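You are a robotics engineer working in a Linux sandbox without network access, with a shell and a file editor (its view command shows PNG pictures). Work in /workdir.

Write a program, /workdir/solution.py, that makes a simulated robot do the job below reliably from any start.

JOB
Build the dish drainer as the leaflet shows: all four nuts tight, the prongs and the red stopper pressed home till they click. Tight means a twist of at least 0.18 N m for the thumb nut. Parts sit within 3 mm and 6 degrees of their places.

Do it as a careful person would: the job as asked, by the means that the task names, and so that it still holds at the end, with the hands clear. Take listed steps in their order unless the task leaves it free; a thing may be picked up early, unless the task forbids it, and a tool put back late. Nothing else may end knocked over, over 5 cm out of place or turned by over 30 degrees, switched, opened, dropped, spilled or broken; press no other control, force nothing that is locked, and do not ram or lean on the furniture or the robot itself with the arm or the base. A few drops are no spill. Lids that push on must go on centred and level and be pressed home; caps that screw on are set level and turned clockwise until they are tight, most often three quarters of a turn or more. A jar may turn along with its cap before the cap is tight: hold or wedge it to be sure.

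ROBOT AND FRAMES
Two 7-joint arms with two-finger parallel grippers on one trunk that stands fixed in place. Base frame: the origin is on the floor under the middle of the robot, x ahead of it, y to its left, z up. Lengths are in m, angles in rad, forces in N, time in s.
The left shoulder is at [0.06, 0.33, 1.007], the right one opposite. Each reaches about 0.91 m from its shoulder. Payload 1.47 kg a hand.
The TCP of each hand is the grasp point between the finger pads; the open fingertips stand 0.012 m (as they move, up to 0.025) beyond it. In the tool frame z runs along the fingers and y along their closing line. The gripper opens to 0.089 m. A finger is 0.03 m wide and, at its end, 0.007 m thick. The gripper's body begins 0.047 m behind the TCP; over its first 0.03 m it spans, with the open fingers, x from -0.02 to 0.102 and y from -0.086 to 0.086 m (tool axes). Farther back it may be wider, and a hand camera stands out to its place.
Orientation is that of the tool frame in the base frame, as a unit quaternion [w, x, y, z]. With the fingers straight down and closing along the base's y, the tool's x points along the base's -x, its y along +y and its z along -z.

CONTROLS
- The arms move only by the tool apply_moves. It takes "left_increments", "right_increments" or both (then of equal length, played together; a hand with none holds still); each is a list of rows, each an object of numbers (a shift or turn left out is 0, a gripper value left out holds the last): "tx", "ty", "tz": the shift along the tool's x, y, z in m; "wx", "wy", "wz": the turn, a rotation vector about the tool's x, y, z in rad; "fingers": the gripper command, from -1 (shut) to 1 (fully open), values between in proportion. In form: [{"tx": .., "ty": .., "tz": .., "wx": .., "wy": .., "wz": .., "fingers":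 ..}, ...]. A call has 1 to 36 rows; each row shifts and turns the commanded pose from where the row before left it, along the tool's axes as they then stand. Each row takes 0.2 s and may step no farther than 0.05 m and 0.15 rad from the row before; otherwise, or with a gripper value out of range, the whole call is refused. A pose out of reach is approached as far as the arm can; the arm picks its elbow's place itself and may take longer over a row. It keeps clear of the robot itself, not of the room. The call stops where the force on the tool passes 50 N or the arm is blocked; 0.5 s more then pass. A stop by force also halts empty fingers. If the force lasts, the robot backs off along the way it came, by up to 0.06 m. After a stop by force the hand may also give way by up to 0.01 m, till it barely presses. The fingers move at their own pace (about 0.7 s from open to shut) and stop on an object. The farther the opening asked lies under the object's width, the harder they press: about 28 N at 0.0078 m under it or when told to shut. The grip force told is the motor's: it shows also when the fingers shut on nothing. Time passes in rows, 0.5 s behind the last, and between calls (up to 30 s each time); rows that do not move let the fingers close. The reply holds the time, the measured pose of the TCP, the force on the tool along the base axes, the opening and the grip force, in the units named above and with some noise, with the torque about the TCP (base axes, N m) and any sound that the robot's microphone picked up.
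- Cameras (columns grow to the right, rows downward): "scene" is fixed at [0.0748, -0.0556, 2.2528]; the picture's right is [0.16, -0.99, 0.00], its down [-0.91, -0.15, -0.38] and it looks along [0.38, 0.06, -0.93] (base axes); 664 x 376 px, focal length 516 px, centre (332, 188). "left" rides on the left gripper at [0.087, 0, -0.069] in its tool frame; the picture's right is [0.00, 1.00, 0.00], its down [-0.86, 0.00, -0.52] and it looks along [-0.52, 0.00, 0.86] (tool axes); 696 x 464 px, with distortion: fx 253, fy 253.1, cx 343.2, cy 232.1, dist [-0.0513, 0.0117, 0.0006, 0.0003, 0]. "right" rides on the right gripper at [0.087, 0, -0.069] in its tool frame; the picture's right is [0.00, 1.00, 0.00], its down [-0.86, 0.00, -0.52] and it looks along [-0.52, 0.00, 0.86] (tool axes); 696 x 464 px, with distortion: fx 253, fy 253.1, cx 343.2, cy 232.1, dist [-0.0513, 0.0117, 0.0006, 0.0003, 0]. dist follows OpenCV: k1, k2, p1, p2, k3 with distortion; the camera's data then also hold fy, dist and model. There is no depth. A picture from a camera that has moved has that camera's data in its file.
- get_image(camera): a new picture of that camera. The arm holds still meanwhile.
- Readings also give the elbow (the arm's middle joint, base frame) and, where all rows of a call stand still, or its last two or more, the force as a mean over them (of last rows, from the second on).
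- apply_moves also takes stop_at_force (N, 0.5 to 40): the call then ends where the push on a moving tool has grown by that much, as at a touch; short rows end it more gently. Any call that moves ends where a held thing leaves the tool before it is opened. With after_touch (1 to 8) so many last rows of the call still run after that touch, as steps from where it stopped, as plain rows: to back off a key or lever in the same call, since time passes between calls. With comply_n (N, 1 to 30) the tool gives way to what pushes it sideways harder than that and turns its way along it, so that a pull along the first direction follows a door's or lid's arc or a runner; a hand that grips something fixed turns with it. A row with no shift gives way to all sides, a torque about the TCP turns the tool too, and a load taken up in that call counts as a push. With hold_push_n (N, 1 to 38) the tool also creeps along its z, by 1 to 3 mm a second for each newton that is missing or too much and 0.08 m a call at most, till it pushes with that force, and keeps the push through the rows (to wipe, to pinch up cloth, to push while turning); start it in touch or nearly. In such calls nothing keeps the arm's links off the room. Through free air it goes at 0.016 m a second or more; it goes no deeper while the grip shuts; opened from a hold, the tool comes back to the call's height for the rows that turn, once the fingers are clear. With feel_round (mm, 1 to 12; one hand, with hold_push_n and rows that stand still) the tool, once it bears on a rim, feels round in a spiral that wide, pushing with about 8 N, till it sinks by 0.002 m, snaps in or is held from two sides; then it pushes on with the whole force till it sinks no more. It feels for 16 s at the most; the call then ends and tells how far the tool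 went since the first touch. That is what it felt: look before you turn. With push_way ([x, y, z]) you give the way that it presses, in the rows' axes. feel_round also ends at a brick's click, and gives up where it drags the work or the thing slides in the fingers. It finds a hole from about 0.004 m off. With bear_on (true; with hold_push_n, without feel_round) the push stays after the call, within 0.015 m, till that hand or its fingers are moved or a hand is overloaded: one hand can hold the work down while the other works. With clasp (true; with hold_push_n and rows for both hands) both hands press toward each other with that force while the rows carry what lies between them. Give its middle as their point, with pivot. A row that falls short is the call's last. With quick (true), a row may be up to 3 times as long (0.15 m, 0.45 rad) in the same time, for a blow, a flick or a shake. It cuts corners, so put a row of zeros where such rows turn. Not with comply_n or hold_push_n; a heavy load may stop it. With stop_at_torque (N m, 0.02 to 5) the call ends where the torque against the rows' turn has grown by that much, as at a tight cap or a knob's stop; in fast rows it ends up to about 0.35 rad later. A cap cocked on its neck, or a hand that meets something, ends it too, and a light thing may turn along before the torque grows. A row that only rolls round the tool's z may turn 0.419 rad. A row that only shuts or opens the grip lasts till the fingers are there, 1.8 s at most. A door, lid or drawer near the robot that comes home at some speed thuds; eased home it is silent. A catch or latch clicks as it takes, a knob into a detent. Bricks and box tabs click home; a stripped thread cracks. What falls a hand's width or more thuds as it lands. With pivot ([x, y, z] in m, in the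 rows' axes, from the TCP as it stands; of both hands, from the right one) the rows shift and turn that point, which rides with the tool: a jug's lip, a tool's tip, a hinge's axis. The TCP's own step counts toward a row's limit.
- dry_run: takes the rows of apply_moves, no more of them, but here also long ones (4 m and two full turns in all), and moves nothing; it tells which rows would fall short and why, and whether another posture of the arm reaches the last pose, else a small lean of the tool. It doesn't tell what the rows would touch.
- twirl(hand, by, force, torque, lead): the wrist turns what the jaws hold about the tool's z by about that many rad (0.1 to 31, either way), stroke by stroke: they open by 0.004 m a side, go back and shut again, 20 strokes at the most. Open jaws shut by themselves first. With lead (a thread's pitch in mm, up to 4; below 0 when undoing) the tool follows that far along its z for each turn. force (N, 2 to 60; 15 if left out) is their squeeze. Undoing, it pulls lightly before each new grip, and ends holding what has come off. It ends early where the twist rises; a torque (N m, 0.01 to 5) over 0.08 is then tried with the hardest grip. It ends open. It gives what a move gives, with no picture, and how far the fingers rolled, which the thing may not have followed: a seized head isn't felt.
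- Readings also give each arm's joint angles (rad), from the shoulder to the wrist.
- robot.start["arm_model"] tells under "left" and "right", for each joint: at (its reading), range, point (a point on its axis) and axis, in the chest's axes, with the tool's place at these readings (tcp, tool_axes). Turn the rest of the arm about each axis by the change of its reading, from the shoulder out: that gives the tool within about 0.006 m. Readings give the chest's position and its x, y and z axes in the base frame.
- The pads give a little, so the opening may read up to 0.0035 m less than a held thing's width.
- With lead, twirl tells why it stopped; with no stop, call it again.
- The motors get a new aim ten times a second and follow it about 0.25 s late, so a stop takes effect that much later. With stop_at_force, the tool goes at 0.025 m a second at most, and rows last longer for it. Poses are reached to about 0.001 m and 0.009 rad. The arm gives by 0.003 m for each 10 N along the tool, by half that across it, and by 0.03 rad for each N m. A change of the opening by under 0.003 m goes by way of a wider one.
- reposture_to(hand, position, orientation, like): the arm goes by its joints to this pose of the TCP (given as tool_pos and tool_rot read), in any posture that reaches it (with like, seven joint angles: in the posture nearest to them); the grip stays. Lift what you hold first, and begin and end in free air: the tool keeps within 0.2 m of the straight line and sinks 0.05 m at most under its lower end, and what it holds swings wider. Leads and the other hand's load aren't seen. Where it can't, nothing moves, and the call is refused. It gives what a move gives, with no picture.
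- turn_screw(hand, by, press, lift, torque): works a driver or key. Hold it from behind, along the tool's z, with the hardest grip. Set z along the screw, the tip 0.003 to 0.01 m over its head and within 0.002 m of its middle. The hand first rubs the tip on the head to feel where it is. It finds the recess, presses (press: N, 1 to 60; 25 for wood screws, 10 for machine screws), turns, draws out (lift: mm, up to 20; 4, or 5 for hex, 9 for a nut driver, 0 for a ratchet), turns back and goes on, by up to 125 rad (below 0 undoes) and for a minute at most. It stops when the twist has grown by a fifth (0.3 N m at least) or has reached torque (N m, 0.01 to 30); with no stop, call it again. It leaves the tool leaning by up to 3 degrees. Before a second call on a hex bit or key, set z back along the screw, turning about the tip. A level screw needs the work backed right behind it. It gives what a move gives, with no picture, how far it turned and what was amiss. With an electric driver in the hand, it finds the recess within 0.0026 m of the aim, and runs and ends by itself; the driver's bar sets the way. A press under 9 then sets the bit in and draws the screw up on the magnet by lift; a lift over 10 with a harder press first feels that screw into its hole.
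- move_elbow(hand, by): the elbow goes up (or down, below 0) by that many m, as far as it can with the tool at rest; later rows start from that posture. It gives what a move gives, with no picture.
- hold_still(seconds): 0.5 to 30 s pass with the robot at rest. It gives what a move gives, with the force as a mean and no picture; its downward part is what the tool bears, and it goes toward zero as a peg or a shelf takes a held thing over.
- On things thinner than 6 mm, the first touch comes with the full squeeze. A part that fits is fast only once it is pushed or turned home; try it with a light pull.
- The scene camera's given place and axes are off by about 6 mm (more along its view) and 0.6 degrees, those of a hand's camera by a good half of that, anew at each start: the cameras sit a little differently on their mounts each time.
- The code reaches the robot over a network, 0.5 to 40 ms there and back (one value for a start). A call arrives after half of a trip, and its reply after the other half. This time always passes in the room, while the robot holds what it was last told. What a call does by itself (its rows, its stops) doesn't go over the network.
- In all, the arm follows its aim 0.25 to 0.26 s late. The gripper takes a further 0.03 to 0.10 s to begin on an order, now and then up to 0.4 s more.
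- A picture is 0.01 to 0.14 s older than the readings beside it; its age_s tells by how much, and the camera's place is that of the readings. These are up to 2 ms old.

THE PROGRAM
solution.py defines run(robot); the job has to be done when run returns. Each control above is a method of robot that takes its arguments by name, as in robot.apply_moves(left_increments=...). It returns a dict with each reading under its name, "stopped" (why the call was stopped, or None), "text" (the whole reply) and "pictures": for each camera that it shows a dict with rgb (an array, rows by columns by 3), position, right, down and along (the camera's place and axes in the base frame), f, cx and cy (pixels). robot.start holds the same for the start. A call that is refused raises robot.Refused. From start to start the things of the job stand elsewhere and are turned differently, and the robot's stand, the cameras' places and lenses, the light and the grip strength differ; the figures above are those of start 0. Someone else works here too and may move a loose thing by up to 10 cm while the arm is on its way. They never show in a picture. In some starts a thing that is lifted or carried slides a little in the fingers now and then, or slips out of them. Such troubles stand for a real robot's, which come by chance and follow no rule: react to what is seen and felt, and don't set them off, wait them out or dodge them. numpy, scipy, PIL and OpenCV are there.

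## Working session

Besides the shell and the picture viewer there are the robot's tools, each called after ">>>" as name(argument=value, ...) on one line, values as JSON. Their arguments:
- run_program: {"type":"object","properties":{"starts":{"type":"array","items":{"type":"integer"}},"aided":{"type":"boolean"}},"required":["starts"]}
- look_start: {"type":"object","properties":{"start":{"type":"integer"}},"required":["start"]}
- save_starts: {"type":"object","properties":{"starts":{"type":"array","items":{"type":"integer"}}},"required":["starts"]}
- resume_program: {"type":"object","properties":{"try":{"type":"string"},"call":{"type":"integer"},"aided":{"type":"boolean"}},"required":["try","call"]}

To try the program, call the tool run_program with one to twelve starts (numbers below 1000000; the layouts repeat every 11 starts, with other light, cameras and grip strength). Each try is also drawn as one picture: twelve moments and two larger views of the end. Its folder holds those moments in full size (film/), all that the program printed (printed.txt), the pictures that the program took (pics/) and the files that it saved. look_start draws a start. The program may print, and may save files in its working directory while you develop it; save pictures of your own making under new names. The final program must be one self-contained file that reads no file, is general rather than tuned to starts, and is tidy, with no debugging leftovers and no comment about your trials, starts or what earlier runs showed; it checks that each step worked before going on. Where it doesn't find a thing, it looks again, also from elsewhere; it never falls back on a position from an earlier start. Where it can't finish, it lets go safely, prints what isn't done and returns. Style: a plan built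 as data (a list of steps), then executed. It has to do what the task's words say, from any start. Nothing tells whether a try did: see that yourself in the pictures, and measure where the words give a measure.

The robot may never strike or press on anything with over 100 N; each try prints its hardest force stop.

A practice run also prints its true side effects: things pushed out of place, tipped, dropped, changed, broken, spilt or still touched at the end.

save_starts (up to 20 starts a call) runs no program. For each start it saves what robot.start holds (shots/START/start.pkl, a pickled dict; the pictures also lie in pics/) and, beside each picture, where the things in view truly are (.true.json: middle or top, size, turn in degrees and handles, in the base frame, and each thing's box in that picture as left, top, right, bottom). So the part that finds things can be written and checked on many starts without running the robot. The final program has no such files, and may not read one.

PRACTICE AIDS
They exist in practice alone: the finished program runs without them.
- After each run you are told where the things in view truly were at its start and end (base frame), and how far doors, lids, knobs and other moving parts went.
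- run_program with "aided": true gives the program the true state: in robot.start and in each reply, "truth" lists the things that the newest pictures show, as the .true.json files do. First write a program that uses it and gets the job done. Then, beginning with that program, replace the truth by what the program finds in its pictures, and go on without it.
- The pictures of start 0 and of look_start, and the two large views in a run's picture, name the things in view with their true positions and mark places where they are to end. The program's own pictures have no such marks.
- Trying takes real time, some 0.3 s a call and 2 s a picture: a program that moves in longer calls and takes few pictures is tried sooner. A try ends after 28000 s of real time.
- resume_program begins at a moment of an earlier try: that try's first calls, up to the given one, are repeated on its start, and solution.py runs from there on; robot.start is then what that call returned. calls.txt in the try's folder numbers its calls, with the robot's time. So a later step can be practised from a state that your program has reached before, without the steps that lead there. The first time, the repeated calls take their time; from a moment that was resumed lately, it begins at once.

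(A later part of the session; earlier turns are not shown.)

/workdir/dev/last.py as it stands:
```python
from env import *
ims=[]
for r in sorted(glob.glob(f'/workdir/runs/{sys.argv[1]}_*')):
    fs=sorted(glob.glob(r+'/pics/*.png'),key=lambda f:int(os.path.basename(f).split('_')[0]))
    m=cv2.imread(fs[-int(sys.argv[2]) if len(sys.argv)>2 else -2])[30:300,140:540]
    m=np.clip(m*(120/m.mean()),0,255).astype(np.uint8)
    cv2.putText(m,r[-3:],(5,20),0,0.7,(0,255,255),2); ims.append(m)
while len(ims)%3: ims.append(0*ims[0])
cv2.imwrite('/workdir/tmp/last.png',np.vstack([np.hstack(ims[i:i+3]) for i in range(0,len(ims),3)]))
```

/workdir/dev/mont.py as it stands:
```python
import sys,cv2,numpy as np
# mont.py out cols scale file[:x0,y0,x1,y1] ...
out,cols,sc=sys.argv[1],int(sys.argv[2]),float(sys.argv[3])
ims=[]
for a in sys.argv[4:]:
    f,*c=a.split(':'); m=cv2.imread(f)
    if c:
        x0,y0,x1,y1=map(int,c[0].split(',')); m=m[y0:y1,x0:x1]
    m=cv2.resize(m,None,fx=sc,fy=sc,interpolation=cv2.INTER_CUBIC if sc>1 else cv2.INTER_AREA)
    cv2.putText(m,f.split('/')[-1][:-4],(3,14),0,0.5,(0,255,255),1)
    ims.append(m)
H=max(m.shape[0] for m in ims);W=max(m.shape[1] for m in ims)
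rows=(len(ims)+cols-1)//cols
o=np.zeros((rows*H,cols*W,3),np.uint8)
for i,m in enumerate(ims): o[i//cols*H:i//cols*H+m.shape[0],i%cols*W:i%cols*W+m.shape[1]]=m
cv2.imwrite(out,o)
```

>>> run_program(starts=[245,246,247,248,249,250,251,252,253,254,255], aided=false)

```text
start 245: the program ran to its end; ended at 1401 s after 1012 calls; force stops 0; side effects: none; picture: runs/040_start245/film.png
truly, at the start (base frame, m): drainer base middle [0.484, -0.002, 0.764], turned 6.0 degrees; beech rail middle [0.495, 0.2, 0.752], turned 0.0 degrees; beech rail middle [0.495, 0.255, 0.752], turned 0.0 degrees; plate hoop middle [0.59, -0.26, 0.791], turned -93.0 degrees; plate hoop middle [0.588, -0.298, 0.791], turned -93.0 degrees; plate hoop middle [0.586, -0.336, 0.791], turned -93.0 degrees; plate hoop middle [0.585, -0.374, 0.791], turned -93.0 degrees; plate hoop middle [0.583, -0.412, 0.791], turned -93.0 degrees; plate hoop middle [0.581, -0.45, 0.791], turned -93.0 degrees; cutlery cup middle [0.475, -0.344, 0.788], turned 178.0 degrees; cutlery cup middle [0.548, -0.562, 0.784], turned 170.0 degrees; thumb nut middle [0.525, 0.473, 0.748], turned 13.0 degrees; thumb nut middle [0.663, 0.397, 0.748], turned 151.0 degrees; thumb nut middle [0.367, 0.312, 0.752], turned 84.0 degrees; thumb nut middle [0.501, 0.385, 0.752], turned -142.0 degrees; glass prong middle [0.628, 0.3, 0.787], turned 91.0 degrees
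truly, at the end (base frame, m): drainer base middle [0.483, 0.0, 0.764], turned 6.0 degrees; beech rail middle [0.451, -0.03, 0.768], turned 6.0 degrees; beech rail middle [0.44, 0.079, 0.768], turned 6.0 degrees; plate hoop middle [0.4, 0.02, 0.807], turned 6.0 degrees; plate hoop middle [0.371, 0.017, 0.807], turned 6.0 degrees; plate hoop middle [0.43, 0.023, 0.807], turned 6.0 degrees; plate hoop middle [0.459, 0.026, 0.807], turned 6.0 degrees; plate hoop middle [0.49, 0.029, 0.807], turned 6.0 degrees; plate hoop middle [0.52, 0.032, 0.807], turned 6.0 degrees; cutlery cup middle [0.604, 0.085, 0.792], turned -152.0 degrees; cutlery cup middle [0.611, 0.003, 0.792], turned -113.0 degrees; thumb nut middle [0.33, 0.068, 0.784], turned -29.0 degrees; thumb nut middle [0.56, -0.02, 0.784], turned 104.0 degrees; thumb nut middle [0.549, 0.089, 0.784], turned 44.0 degrees; thumb nut middle [0.341, -0.042, 0.784], turned -139.0 degrees; glass prong middle [0.531, -0.081, 0.792], turned 60.0 degrees
The dish drainer is built.

start 246: the program ran to its end; ended at 1377 s after 970 calls; force stops 0; side effects: none; picture: runs/040_start246/film.png
truly, at the start (base frame, m): drainer base middle [0.682, 0.021, 0.764], turned -90.0 degrees; beech rail middle [0.645, 0.25, 0.752], turned 0.0 degrees; beech rail middle [0.645, 0.305, 0.752], turned 0.0 degrees; plate hoop middle [0.72, -0.216, 0.791], turned -90.0 degrees; plate hoop middle [0.72, -0.255, 0.791], turned -90.0 degrees; plate hoop middle [0.72, -0.292, 0.791], turned -90.0 degrees; plate hoop middle [0.72, -0.331, 0.791], turned -90.0 degrees; plate hoop middle [0.72, -0.368, 0.791], turned -90.0 degrees; plate hoop middle [0.72, -0.406, 0.791], turned -90.0 degrees; cutlery cup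 middle [0.504, -0.111, 0.784], turned -4.0 degrees; cutlery cup middle [0.612, -0.27, 0.788], turned 148.0 degrees; thumb nut middle [0.673, 0.433, 0.752], turned -29.0 degrees; thumb nut middle [0.469, 0.266, 0.748], turned 145.0 degrees; thumb nut middle [0.56, 0.375, 0.752], turned -53.0 degrees; thumb nut middle [0.655, 0.378, 0.752], turned 90.0 degrees; glass prong middle [0.462, 0.383, 0.783], turned -117.0 degrees
truly, at the end (base frame, m): drainer base middle [0.62, 0.021, 0.764], turned -91.0 degrees; beech rail middle [0.592, 0.057, 0.768], turned -91.0 degrees; beech rail middle [0.702, 0.055, 0.768], turned -91.0 degrees; plate hoop middle [0.647, 0.041, 0.807], turned -90.0 degrees; plate hoop middle [0.647, 0.071, 0.807], turned -90.0 degrees; plate hoop middle [0.649, 0.131, 0.807], turned -90.0 degrees; plate hoop middle [0.648, 0.101, 0.807], turned -90.0 degrees; plate hoop middle [0.647, 0.011, 0.807], turned -90.0 degrees; plate hoop middle [0.646, -0.02, 0.807], turned -90.0 degrees; cutlery cup middle [0.69, -0.107, 0.792], turned -16.0 degrees; cutlery cup middle [0.608, -0.106, 0.792], turned 176.0 degrees; thumb nut middle [0.594, 0.167, 0.784], turned -67.0 degrees; thumb nut middle [0.59, -0.053, 0.784], turned 100.0 degrees; thumb nut middle [0.704, 0.165, 0.784], turned -87.0 degrees; thumb nut middle [0.7, -0.055, 0.784], turned 17.0 degrees; glass prong middle [0.534, 0.062, 0.792], turned -162.0 degrees
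Trouble in fitting nut 3 of 4: the nut isn't where it was
The dish drainer is built.

start 247: the program ran to its end; ended at 1317 s after 928 calls; force stops 0; side effects: none; picture: runs/040_start247/film.png
truly, at the start (base frame, m): drainer base middle [0.562, 0.059, 0.764], turned -87.0 degrees; beech rail middle [0.545, 0.3, 0.752], turned 0.0 degrees; beech rail middle [0.545, 0.355, 0.752], turned 0.0 degrees; plate hoop middle [0.62, -0.166, 0.791], turned -90.0 degrees; plate hoop middle [0.62, -0.205, 0.791], turned -90.0 degrees; plate hoop middle [0.62, -0.243, 0.791], turned -90.0 degrees; plate hoop middle [0.62, -0.281, 0.791], turned -90.0 degrees; plate hoop middle [0.62, -0.318, 0.791], turned -90.0 degrees; plate hoop middle [0.62, -0.356, 0.791], turned -90.0 degrees; cutlery cup middle [0.589, -0.459, 0.784], turned 168.0 degrees; cutlery cup middle [0.388, 0.136, 0.784], turned 90.0 degrees; thumb nut middle [0.527, 0.591, 0.748], turned 121.0 degrees; thumb nut middle [0.769, 0.349, 0.748], turned 48.0 degrees; thumb nut middle [0.629, 0.454, 0.752], turned -36.0 degrees; thumb nut middle [0.664, 0.403, 0.752], turned 151.0 degrees; glass prong middle [0.474, 0.586, 0.783], turned 65.0 degrees
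truly, at the end (base frame, m): drainer base middle [0.56, 0.059, 0.764], turned -87.0 degrees; beech rail middle [0.64, 0.098, 0.768], turned -87.0 degrees; beech rail middle [0.531, 0.093, 0.768], turned -87.0 degrees; plate hoop middle [0.589, 0.021, 0.807], turned -87.0 degrees; plate hoop middle [0.587, 0.051, 0.807], turned -87.0 degrees; plate hoop middle [0.586, 0.08, 0.807], turned -87.0 degrees; plate hoop middle [0.584, 0.111, 0.807], turned -87.0 degrees; plate hoop middle [0.582, 0.171, 0.807], turned -87.0 degrees; plate hoop middle [0.583, 0.141, 0.807], turned -87.0 degrees; cutlery cup middle [0.638, -0.066, 0.792], turned -129.0 degrees; cutlery cup middle [0.555, -0.069, 0.792], turned 76.0 degrees; thumb nut middle [0.525, 0.203, 0.784], turned 78.0 degrees; thumb nut middle [0.535, -0.017, 0.784], turned -34.0 degrees; thumb nut middle [0.635, 0.208, 0.784], turned -95.0 degrees; thumb nut middle [0.645, -0.012, 0.784], turned 114.0 degrees; glass prong middle [0.476, 0.015, 0.792], turned -8.0 degrees
The dish drainer is built.

start 248: the program ran to its end; ended at 1412 s after 988 calls; force stops 0; side effects: none; picture: runs/040_start248/film.png
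truly, at the start (base frame, m): drainer base middle [0.635, -0.038, 0.764], turned -87.0 degrees; beech rail middle [0.595, 0.2, 0.752], turned 0.0 degrees; beech rail middle [0.595, 0.255, 0.752], turned 0.0 degrees; plate hoop middle [0.67, -0.266, 0.791], turned -90.0 degrees; plate hoop middle [0.67, -0.304, 0.791], turned -90.0 degrees; plate hoop middle [0.67, -0.343, 0.791], turned -90.0 degrees; plate hoop middle [0.67, -0.381, 0.791], turned -90.0 degrees; plate hoop middle [0.67, -0.418, 0.791], turned -90.0 degrees; plate hoop middle [0.67, -0.456, 0.791], turned -90.0 degrees; cutlery cup middle [0.554, -0.279, 0.788], turned 8.0 degrees; cutlery cup middle [0.447, -0.128, 0.784], turned 4.0 degrees; thumb nut middle [0.64, 0.463, 0.748], turned 127.0 degrees; thumb nut middle [0.478, 0.337, 0.752], turned 110.0 degrees; thumb nut middle [0.808, 0.345, 0.748], turned 177.0 degrees; thumb nut middle [0.491, 0.388, 0.752], turned 115.0 degrees; glass prong middle [0.628, 0.321, 0.787], turned -178.0 degrees
truly, at the end (base frame, m): drainer base middle [0.593, -0.038, 0.764], turned -88.0 degrees; beech rail middle [0.564, -0.003, 0.768], turned -88.0 degrees; beech rail middle [0.674, 0.001, 0.768], turned -88.0 degrees; plate hoop middle [0.618, 0.044, 0.807], turned -87.0 degrees; plate hoop middle [0.616, 0.074, 0.807], turned -87.0 degrees; plate hoop middle [0.619, 0.014, 0.807], turned -87.0 degrees; plate hoop middle [0.62, -0.016, 0.807], turned -87.0 degrees; plate hoop middle [0.621, -0.045, 0.807], turned -87.0 degrees; plate hoop middle [0.622, -0.076, 0.807], turned -87.0 degrees; cutlery cup middle [0.672, -0.161, 0.792], turned -2.0 degrees; cutlery cup middle [0.588, -0.166, 0.792], turned 8.0 degrees; thumb nut middle [0.669, 0.112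, 0.784], turned 85.0 degrees; thumb nut middle [0.568, -0.113, 0.784], turned 54.0 degrees; thumb nut middle [0.678, -0.108, 0.784], turned 119.0 degrees; thumb nut middle [0.559, 0.107, 0.784], turned -21.0 degrees; glass prong middle [0.509, -0.081, 0.792], turned 139.0 degrees
The dish drainer is built.

start 249: the program ran to its end; ended at 1673 s after 1312 calls; force stops 0; side effects: none; picture: runs/040_start249/film.png
truly, at the start (base frame, m): drainer base middle [0.448, 0.062, 0.764], turned -89.0 degrees; beech rail middle [0.395, 0.3, 0.752], turned 0.0 degrees; beech rail middle [0.395, 0.355, 0.752], turned 0.0 degrees; plate hoop middle [0.47, -0.167, 0.791], turned -90.0 degrees; plate hoop middle [0.47, -0.205, 0.791], turned -90.0 degrees; plate hoop middle [0.47, -0.243, 0.791], turned -90.0 degrees; plate hoop middle [0.47, -0.281, 0.791], turned -90.0 degrees; plate hoop middle [0.47, -0.319, 0.791], turned -90.0 degrees; plate hoop middle [0.47, -0.357, 0.791], turned -90.0 degrees; cutlery cup middle [0.529, -0.443, 0.784], turned 177.0 degrees; cutlery cup middle [0.352, -0.269, 0.788], turned -169.0 degrees; thumb nut middle [0.363, 0.413, 0.752], turned -44.0 degrees; thumb nut middle [0.675, 0.434, 0.748], turned 108.0 degrees; thumb nut middle [0.21, 0.205, 0.748], turned -88.0 degrees; thumb nut middle [0.266, 0.582, 0.748], turned -57.0 degrees; glass prong middle [0.219, 0.353, 0.783], turned -17.0 degrees
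truly, at the end (base frame, m): drainer base middle [0.447, 0.063, 0.764], turned -89.0 degrees; beech rail middle [0.529, 0.101, 0.768], turned -89.0 degrees; beech rail middle [0.419, 0.098, 0.768], turned -89.0 degrees; plate hoop middle [0.47, -0.167, 0.791], turned -90.0 degrees; plate hoop middle [0.47, -0.205, 0.791], turned -90.0 degrees; plate hoop middle [0.47, -0.243, 0.791], turned -90.0 degrees; plate hoop middle [0.47, -0.281, 0.791], turned -90.0 degrees; plate hoop middle [0.47, -0.319, 0.791], turned -90.0 degrees; plate hoop middle [0.47, -0.357, 0.791], turned -90.0 degrees; cutlery cup middle [0.529, -0.443, 0.784], turned 177.0 degrees; cutlery cup middle [0.352, -0.269, 0.788], turned -169.0 degrees; thumb nut middle [0.526, 0.211, 0.784], turned -99.0 degrees; thumb nut middle [0.416, 0.208, 0.784], turned 60.0 degrees; thumb nut middle [0.312, 0.337, 0.756], turned -180.0 degrees; thumb nut middle [0.53, -0.009, 0.784], turned -150.0 degrees; glass prong middle [0.219, 0.353, 0.783], turned -17.0 degrees
Trouble in fitting rail 1 of 2: the rail isn't where it was
Trouble in fitting nut 4 of 4: the nut wouldn't go into its place
Trouble in fitting nut 4 of 4: the load slipped out of the fingers
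Trouble in fitting nut 4 of 4: the fingers missed the nut
Trouble in fitting nut 4 of 4: the fingers missed the nut
Trouble in fitting nut 4 of 4: the fingers missed the nut
Trouble in fitting nut 4 of 4: the nut isn't where it was
Trouble in fitting nut 4 of 4: the fingers missed the nut
Trouble in fitting nut 4 of 4: the fingers missed the nut
Not done: fitting nut 4 of 4, tightening nut 4 of 4, placing the base for the hoops, fitting hoop 1 of 6, fitting hoop 2 of 6, fitting hoop 3 of 6, fitting hoop 4 of 6, fitting hoop 5 of 6, fitting hoop 6 of 6, fitting stopper 1 of 1, fitting green cup 1 of 1, fitting pink cup 1 of 1, fitting prong 1 of 3, fitting prong 2 of 3, fitting prong 3 of 3, straightening hoop 6, straightening hoop 5, straightening hoop 4, straightening hoop 3, straightening hoop 2, straightening hoop 1, checking the drainer, taking the hands away

start 250: the program ran to its end; ended at 1449 s after 1074 calls; force stops 0; side effects: none; picture: runs/040_start250/film.png
truly, at the start (base frame, m): drainer base middle [0.593, 0.051, 0.764], turned -89.0 degrees; beech rail middle [0.545, 0.3, 0.752], turned 0.0 degrees; beech rail middle [0.545, 0.355, 0.752], turned 0.0 degrees; plate hoop middle [0.62, -0.166, 0.791], turned -90.0 degrees; plate hoop middle [0.62, -0.205, 0.791], turned -90.0 degrees; plate hoop middle [0.62, -0.243, 0.791], turned -90.0 degrees; plate hoop middle [0.62, -0.281, 0.791], turned -90.0 degrees; plate hoop middle [0.62, -0.318, 0.791], turned -90.0 degrees; plate hoop middle [0.62, -0.356, 0.791], turned -90.0 degrees; cutlery cup middle [0.398, 0.049, 0.784], turned -14.0 degrees; cutlery cup middle [0.584, -0.438, 0.784], turned -67.0 degrees; thumb nut middle [0.375, 0.33, 0.748], turned 71.0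 degrees; thumb nut middle [0.504, 0.445, 0.752], turned -54.0 degrees; thumb nut middle [0.417, 0.161, 0.748], turned -75.0 degrees; thumb nut middle [0.596, 0.576, 0.748], turned 51.0 degrees; glass prong middle [0.569, 0.485, 0.787], turned -4.0 degrees
truly, at the end (base frame, m): drainer base middle [0.593, 0.054, 0.764], turned -89.0 degrees; beech rail middle [0.565, 0.088, 0.768], turned -89.0 degrees; beech rail middle [0.674, 0.091, 0.768], turned -89.0 degrees; plate hoop middle [0.618, 0.165, 0.807], turned -88.0 degrees; plate hoop middle [0.62, 0.015, 0.807], turned -88.0 degrees; plate hoop middle [0.62, 0.045, 0.807], turned -88.0 degrees; plate hoop middle [0.62, 0.075, 0.807], turned -88.0 degrees; plate hoop middle [0.618, 0.135, 0.807], turned -88.0 degrees; plate hoop middle [0.619, 0.105, 0.807], turned -88.0 degrees; cutlery cup middle [0.667, -0.072, 0.792], turned -44.0 degrees; cutlery cup middle [0.586, -0.073, 0.792], turned -21.0 degrees; thumb nut middle [0.566, -0.021, 0.784], turned 23.0 degrees; thumb nut middle [0.676, -0.019, 0.784], turned -112.0 degrees; thumb nut middle [0.562, 0.199, 0.784], turned -91.0 degrees; thumb nut middle [0.672, 0.201, 0.784], turned -7.0 degrees; glass prong middle [0.506, 0.092, 0.792], turned -47.0 degrees
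Trouble in fitting nut 4 of 4: the nut wouldn't go into its place
The dish drainer is built.

start 251: the program ran to its end; ended at 1517 s after 1042 calls; force stops 0; side effects: none; picture: runs/040_start251/film.png
truly, at the start (base frame, m): drainer base middle [0.678, 0.054, 0.764], turned -87.0 degrees; beech rail middle [0.645, 0.3, 0.752], turned 0.0 degrees; beech rail middle [0.645, 0.355, 0.752], turned 0.0 degrees; plate hoop middle [0.724, -0.181, 0.791], turned -91.0 degrees; plate hoop middle [0.723, -0.22, 0.791], turned -91.0 degrees; plate hoop middle [0.723, -0.258, 0.791], turned -91.0 degrees; plate hoop middle [0.722, -0.296, 0.791], turned -91.0 degrees; plate hoop middle [0.722, -0.333, 0.791], turned -91.0 degrees; plate hoop middle [0.722, -0.371, 0.791], turned -91.0 degrees; cutlery cup middle [0.491, -0.004, 0.784], turned 14.0 degrees; cutlery cup middle [0.605, -0.223, 0.788], turned -50.0 degrees; thumb nut middle [0.497, 0.114, 0.748], turned -5.0 degrees; thumb nut middle [0.501, 0.215, 0.748], turned 97.0 degrees; thumb nut middle [0.459, 0.421, 0.748], turned -38.0 degrees; thumb nut middle [0.675, 0.438, 0.752], turned -81.0 degrees; glass prong middle [0.517, 0.568, 0.783], turned -74.0 degrees
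truly, at the end (base frame, m): drainer base middle [0.593, 0.056, 0.764], turned -87.0 degrees; beech rail middle [0.563, 0.09, 0.768], turned -87.0 degrees; beech rail middle [0.673, 0.096, 0.768], turned -87.0 degrees; plate hoop middle [0.621, 0.018, 0.807], turned -86.0 degrees; plate hoop middle [0.62, 0.047, 0.807], turned -86.0 degrees; plate hoop middle [0.619, 0.077, 0.807], turned -86.0 degrees; plate hoop middle [0.614, 0.167, 0.807], turned -86.0 degrees; plate hoop middle [0.615, 0.138, 0.807], turned -86.0 degrees; plate hoop middle [0.617, 0.108, 0.807], turned -86.0 degrees; cutlery cup middle [0.671, -0.068, 0.792], turned 1.0 degrees; cutlery cup middle [0.589, -0.071, 0.792], turned -31.0 degrees; thumb nut middle [0.667, 0.206, 0.784], turned -5.0 degrees; thumb nut middle [0.678, -0.014, 0.784], turned 70.0 degrees; thumb nut middle [0.558, 0.2, 0.784], turned -67.0 degrees; thumb nut middle [0.568, -0.019, 0.784], turned -148.0 degrees; glass prong middle [0.509, 0.012, 0.792], turned -146.0 degrees
Trouble in fitting nut 4 of 4: the nut isn't where it was
The dish drainer is built.

start 252: the program ran to its end; ended at 1398 s after 968 calls; force stops 0; side effects: none; picture: runs/040_start252/film.png
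truly, at the start (base frame, m): drainer base middle [0.647, 0.001, 0.764], turned -89.0 degrees; beech rail middle [0.583, 0.298, 0.752], turned -176.0 degrees; beech rail middle [0.415, 0.308, 0.748], turned 93.0 degrees; plate hoop middle [0.67, -0.216, 0.791], turned -90.0 degrees; plate hoop middle [0.67, -0.255, 0.791], turned -90.0 degrees; plate hoop middle [0.67, -0.293, 0.791], turned -90.0 degrees; plate hoop middle [0.67, -0.331, 0.791], turned -90.0 degrees; plate hoop middle [0.67, -0.368, 0.791], turned -90.0 degrees; plate hoop middle [0.67, -0.406, 0.791], turned -90.0 degrees; cutlery cup middle [0.538, -0.487, 0.784], turned 143.0 degrees; cutlery cup middle [0.442, -0.021, 0.784], turned -18.0 degrees; thumb nut middle [0.679, 0.376, 0.752], turned 65.0 degrees; thumb nut middle [0.471, 0.245, 0.752], turned 149.0 degrees; thumb nut middle [0.625, 0.512, 0.748], turned -16.0 degrees; thumb nut middle [0.678, 0.427, 0.752], turned -60.0 degrees; glass prong middle [0.84, 0.324, 0.783], turned 119.0 degrees
truly, at the end (base frame, m): drainer base middle [0.613, 0.006, 0.764], turned -88.0 degrees; beech rail middle [0.694, 0.044, 0.768], turned 92.0 degrees; beech rail middle [0.584, 0.041, 0.768], turned -88.0 degrees; plate hoop middle [0.64, 0.028, 0.807], turned -88.0 degrees; plate hoop middle [0.638, 0.058, 0.807], turned -88.0 degrees; plate hoop middle [0.637, 0.118, 0.807], turned -88.0 degrees; plate hoop middle [0.638, 0.088, 0.807], turned -88.0 degrees; plate hoop middle [0.641, -0.002, 0.807], turned -88.0 degrees; plate hoop middle [0.641, -0.032, 0.807], turned -88.0 degrees; cutlery cup middle [0.691, -0.119, 0.792], turned 179.0 degrees; cutlery cup middle [0.608, -0.122, 0.792], turned -45.0 degrees; thumb nut middle [0.698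, -0.065, 0.784], turned -54.0 degrees; thumb nut middle [0.588, -0.069, 0.784], turned -43.0 degrees; thumb nut middle [0.691, 0.155, 0.784], turned -98.0 degrees; thumb nut middle [0.581, 0.151, 0.784], turned -48.0 degrees; glass prong middle [0.523, 0.123, 0.792], turned 62.0 degrees
Trouble in fitting nut 3 of 4: the nut isn't where it was
The dish drainer is built.

start 253: the program ran to its end; ended at 1409 s after 999 calls; force stops 0; side effects: none; picture: runs/040_start253/film.png
truly, at the start (base frame, m): drainer base middle [0.584, -0.036, 0.764], turned -177.0 degrees; beech rail middle [0.595, 0.25, 0.752], turned 0.0 degrees; beech rail middle [0.595, 0.305, 0.752], turned 0.0 degrees; plate hoop middle [0.67, -0.217, 0.791], turned -90.0 degrees; plate hoop middle [0.67, -0.254, 0.791], turned -90.0 degrees; plate hoop middle [0.67, -0.292, 0.791], turned -90.0 degrees; plate hoop middle [0.67, -0.33, 0.791], turned -90.0 degrees; plate hoop middle [0.67, -0.368, 0.791], turned -90.0 degrees; plate hoop middle [0.67, -0.406, 0.791], turned -90.0 degrees; cutlery cup middle [0.538, -0.287, 0.788], turned -19.0 degrees; cutlery cup middle [0.69, -0.469, 0.784], turned 4.0 degrees; thumb nut middle [0.575, 0.15, 0.748], turned -174.0 degrees; thumb nut middle [0.884, 0.334, 0.748], turned 58.0 degrees; thumb nut middle [0.513, 0.131, 0.748], turned -117.0 degrees; thumb nut middle [0.453, 0.158, 0.748], turned 57.0 degrees; glass prong middle [0.507, 0.532, 0.783], turned 154.0 degrees
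truly, at the end (base frame, m): drainer base middle [0.575, -0.034, 0.764], turned -178.0 degrees; beech rail middle [0.609, -0.006, 0.768], turned 2.0 degrees; beech rail middle [0.612, -0.114, 0.768], turned 1.0 degrees; plate hoop middle [0.537, -0.062, 0.807], turned 2.0 degrees; plate hoop middle [0.566, -0.061, 0.807], turned 2.0 degrees; plate hoop middle [0.596, -0.06, 0.807], turned 2.0 degrees; plate hoop middle [0.626, -0.06, 0.807], turned 2.0 degrees; plate hoop middle [0.686, -0.058, 0.807], turned 2.0 degrees; plate hoop middle [0.656, -0.059, 0.807], turned 2.0 degrees; cutlery cup middle [0.45, -0.108, 0.792], turned 12.0 degrees; cutlery cup middle [0.448, -0.026, 0.792], turned 77.0 degrees; thumb nut middle [0.503, -0.118, 0.784], turned 139.0 degrees; thumb nut middle [0.5, -0.008, 0.784], turned 46.0 degrees; thumb nut middle [0.72, -0.002, 0.784], turned 167.0 degrees; thumb nut middle [0.723, -0.112, 0.784], turned 23.0 degrees; glass prong middle [0.692, 0.055, 0.792], turned 95.0 degrees
The dish drainer is built.

start 254: the program ran to its end; ended at 1422 s after 1006 calls; force stops 0; side effects: none; picture: runs/040_start254/film.png
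truly, at the start (base frame, m): drainer base middle [0.699, -0.097, 0.764], turned -89.0 degrees; beech rail middle [0.645, 0.15, 0.752], turned 0.0 degrees; beech rail middle [0.645, 0.205, 0.752], turned 0.0 degrees; plate hoop middle [0.72, -0.316, 0.791], turned -90.0 degrees; plate hoop middle [0.72, -0.355, 0.791], turned -90.0 degrees; plate hoop middle [0.72, -0.392, 0.791], turned -90.0 degrees; plate hoop middle [0.72, -0.431, 0.791], turned -90.0 degrees; plate hoop middle [0.72, -0.468, 0.791], turned -90.0 degrees; plate hoop middle [0.72, -0.506, 0.791], turned -90.0 degrees; cutlery cup middle [0.783, -0.604, 0.784], turned -87.0 degrees; cutlery cup middle [0.522, -0.481, 0.788], turned 103.0 degrees; thumb nut middle [0.521, 0.283, 0.752], turned -70.0 degrees; thumb nut middle [0.834, 0.335, 0.748], turned -48.0 degrees; thumb nut middle [0.574, 0.268, 0.752], turned -95.0 degrees; thumb nut middle [0.504, 0.397, 0.748], turned 154.0 degrees; glass prong middle [0.486, -0.065, 0.783], turned 179.0 degrees
truly, at the end (base frame, m): drainer base middle [0.619, -0.093, 0.764], turned -89.0 degrees; beech rail middle [0.701, -0.055, 0.768], turned 91.0 degrees; beech rail middle [0.591, -0.058, 0.768], turned -89.0 degrees; plate hoop middle [0.644, 0.018, 0.807], turned -88.0 degrees; plate hoop middle [0.644, -0.012, 0.807], turned -88.0 degrees; plate hoop middle [0.645, -0.041, 0.807], turned -88.0 degrees; plate hoop middle [0.646, -0.072, 0.807], turned -88.0 degrees; plate hoop middle [0.646, -0.101, 0.807], turned -88.0 degrees; plate hoop middle [0.647, -0.131, 0.807], turned -88.0 degrees; cutlery cup middle [0.694, -0.219, 0.792], turned -26.0 degrees; cutlery cup middle [0.611, -0.221, 0.792], turned 134.0 degrees; thumb nut middle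 [0.588, 0.052, 0.784], turned -112.0 degrees; thumb nut middle [0.592, -0.168, 0.784], turned -126.0 degrees; thumb nut middle [0.698, 0.054, 0.784], turned -140.0 degrees; thumb nut middle [0.702, -0.166, 0.784], turned 141.0 degrees; glass prong middle [0.534, -0.135, 0.792], turned 163.0 degrees
The dish drainer is built.

start 255: the program ran to its end; ended at 1474 s after 1068 calls; force stops 0; side effects: none; picture: runs/040_start255/film.png
truly, at the start (base frame, m): drainer base middle [0.535, 0.057, 0.764], turned -93.0 degrees; beech rail middle [0.545, 0.3, 0.752], turned 0.0 degrees; beech rail middle [0.545, 0.355, 0.752], turned 0.0 degrees; plate hoop middle [0.62, -0.167, 0.791], turned -90.0 degrees; plate hoop middle [0.62, -0.205, 0.791], turned -90.0 degrees; plate hoop middle [0.62, -0.243, 0.791], turned -90.0 degrees; plate hoop middle [0.62, -0.281, 0.791], turned -90.0 degrees; plate hoop middle [0.62, -0.319, 0.791], turned -90.0 degrees; plate hoop middle [0.62, -0.357, 0.791], turned -90.0 degrees; cutlery cup middle [0.544, -0.461, 0.784], turned -151.0 degrees; cutlery cup middle [0.853, -0.269, 0.784], turned -172.0 degrees; thumb nut middle [0.467, 0.468, 0.752], turned 51.0 degrees; thumb nut middle [0.738, 0.289, 0.748], turned -149.0 degrees; thumb nut middle [0.804, 0.437, 0.748], turned -145.0 degrees; thumb nut middle [0.518, 0.491, 0.752], turned 72.0 degrees; glass prong middle [0.369, 0.266, 0.783], turned 130.0 degrees
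truly, at the end (base frame, m): drainer base middle [0.535, 0.057, 0.764], turned -93.0 degrees; beech rail middle [0.509, 0.094, 0.768], turned -93.0 degrees; beech rail middle [0.619, 0.087, 0.768], turned -93.0 degrees; plate hoop middle [0.56, 0.016, 0.807], turned -93.0 degrees; plate hoop middle [0.561, 0.046, 0.807], turned -93.0 degrees; plate hoop middle [0.564, 0.076, 0.807], turned -93.0 degrees; plate hoop middle [0.565, 0.106, 0.807], turned -93.0 degrees; plate hoop middle [0.568, 0.165, 0.807], turned -93.0 degrees; plate hoop middle [0.567, 0.136, 0.807], turned -93.0 degrees; cutlery cup middle [0.6, -0.074, 0.792], turned -80.0 degrees; cutlery cup middle [0.517, -0.07, 0.792], turned -174.0 degrees; thumb nut middle [0.625, 0.198, 0.784], turned -50.0 degrees; thumb nut middle [0.612, -0.022, 0.784], turned 162.0 degrees; thumb nut middle [0.503, -0.016, 0.784], turned 57.0 degrees; thumb nut middle [0.515, 0.204, 0.784], turned -87.0 degrees; glass prong middle [0.451, 0.102, 0.792], turned 111.0 degrees
Trouble in fitting rail 2 of 2: the load slipped out of the fingers
Trouble in fitting nut 3 of 4: the nut isn't where it was
The dish drainer is built.
```

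```bash
cd /workdir/dev; python last.py 040; cd ..; cmp solution.py bak/solution_c13.py && echo same; cat runs/040_start249/printed.txt; ls runs/040_start249/pics | tail -40
```

```text
same
Trouble in fitting rail 1 of 2: the rail isn't where it was
Trouble in fitting nut 4 of 4: the nut wouldn't go into its place
Trouble in fitting nut 4 of 4: the load slipped out of the fingers
Trouble in fitting nut 4 of 4: the fingers missed the nut
Trouble in fitting nut 4 of 4: the fingers missed the nut
Trouble in fitting nut 4 of 4: the fingers missed the nut
Trouble in fitting nut 4 of 4: the nut isn't where it was
Trouble in fitting nut 4 of 4: the fingers missed the nut
Trouble in fitting nut 4 of 4: the fingers missed the nut
Not done: fitting nut 4 of 4, tightening nut 4 of 4, placing the base for the hoops, fitting hoop 1 of 6, fitting hoop 2 of 6, fitting hoop 3 of 6, fitting hoop 4 of 6, fitting hoop 5 of 6, fitting hoop 6 of 6, fitting stopper 1 of 1, fitting green cup 1 of 1, fitting pink cup 1 of 1, fitting prong 1 of 3, fitting prong 2 of 3, fitting prong 3 of 3, straightening hoop 6, straightening hoop 5, straightening hoop 4, straightening hoop 3, straightening hoop 2, straightening hoop 1, checking the drainer, taking the hands away
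869_left.json
869_left.png
874_left.json
874_left.png
881_left.json
881_left.png
883_left.json
883_left.png
894_left.json
894_left.png
899_left.json
899_left.png
905_left.json
905_left.png
912_left.json
912_left.png
919_left.json
919_left.png
925_left.json
925_left.png
931_left.json
931_left.png
939_left.json
939_left.png
952_left.json
952_left.png
958_left.json
958_left.png
964_left.json
964_left.png
970_left.json
970_left.png
975_left.json
975_left.png
982_left.json
982_left.png
984_left.json
984_left.png
995_left.json
995_left.png
```

View /workdir/tmp/last.png

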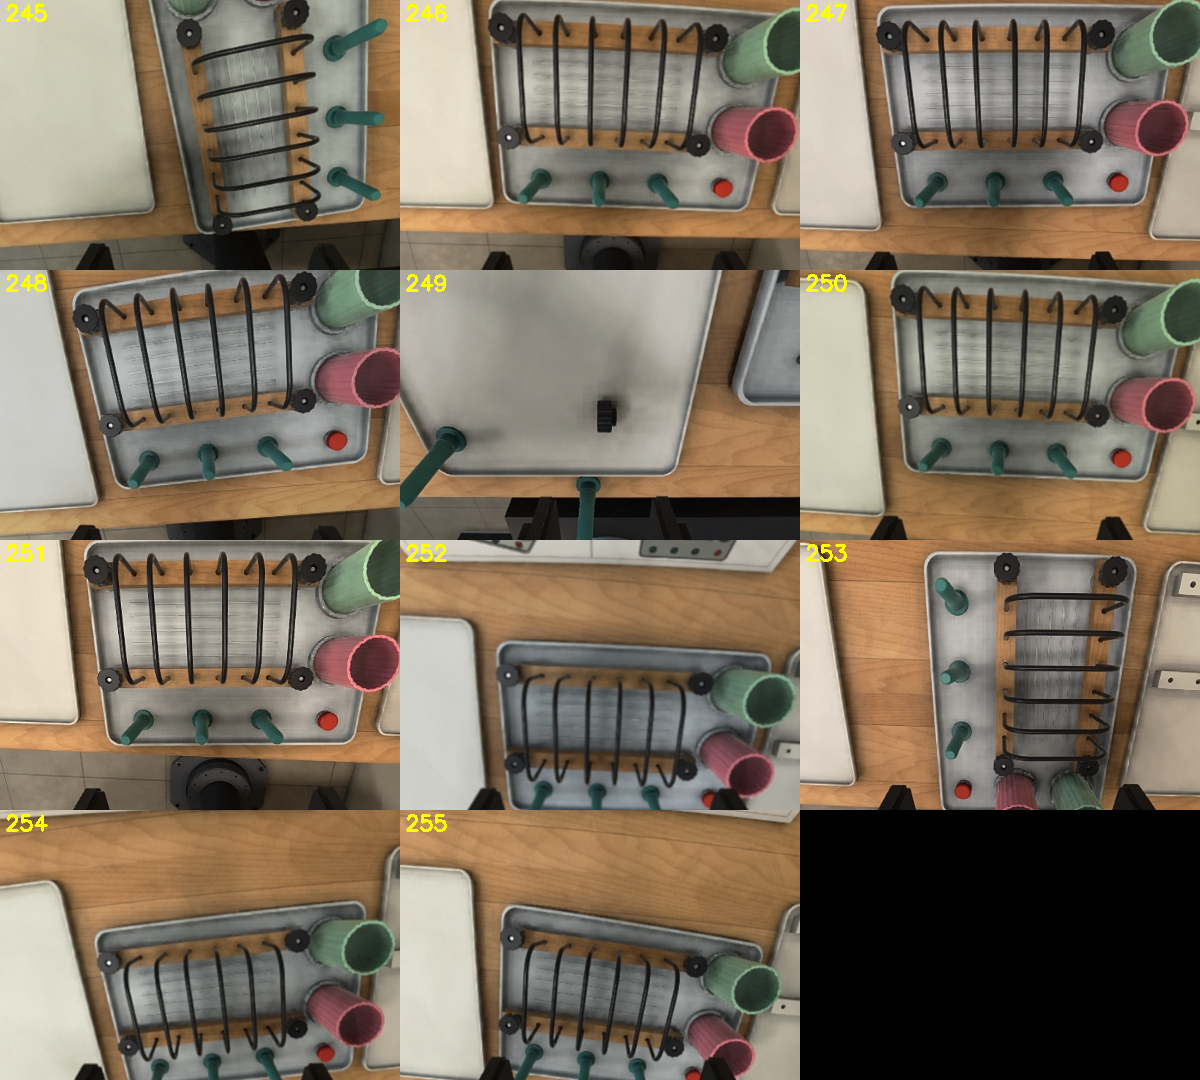

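```bash
cd /workdir; ls runs/040_start249/pics/*.png | wc -l; ls runs/040_start249/pics/*.png | tail -48 | xargs -n1 basename | tr '\n' ' '; python dev/mont.py tmp/m1.png 6 0.4 $(ls runs/040_start249/pics/*.png | tail -42); tail -5 runs/040_start249/calls.txt | cut -c1-300
```

```text
186
626_left.png 632_left.png 638_left.png 644_left.png 650_left.png 656_left.png 662_left.png 668_left.png 675_left.png 681_left.png 687_left.png 693_left.png 710_left.png 718_left.png 725_left.png 733_left.png 739_left.png 745_left.png 749_left.png 761_left.png 767_left.png 773_left.png 779_left.png 786_left.png 788_left.png 850_left.png 856_left.png 863_left.png 869_left.png 874_left.png 881_left.png 883_left.png 894_left.png 899_left.png 905_left.png 912_left.png 919_left.png 925_left.png 931_left.png 939_left.png 952_left.png 958_left.png 964_left.png 970_left.png 975_left.png 982_left.png 984_left.png 995_left.png 1308 1668.2 s apply_moves
1309 1669.1 s apply_moves
1310 1670.4 s apply_moves
1311 1671.5 s apply_moves
1312 1672.9 s apply_moves
```

View /workdir/tmp/m1.png

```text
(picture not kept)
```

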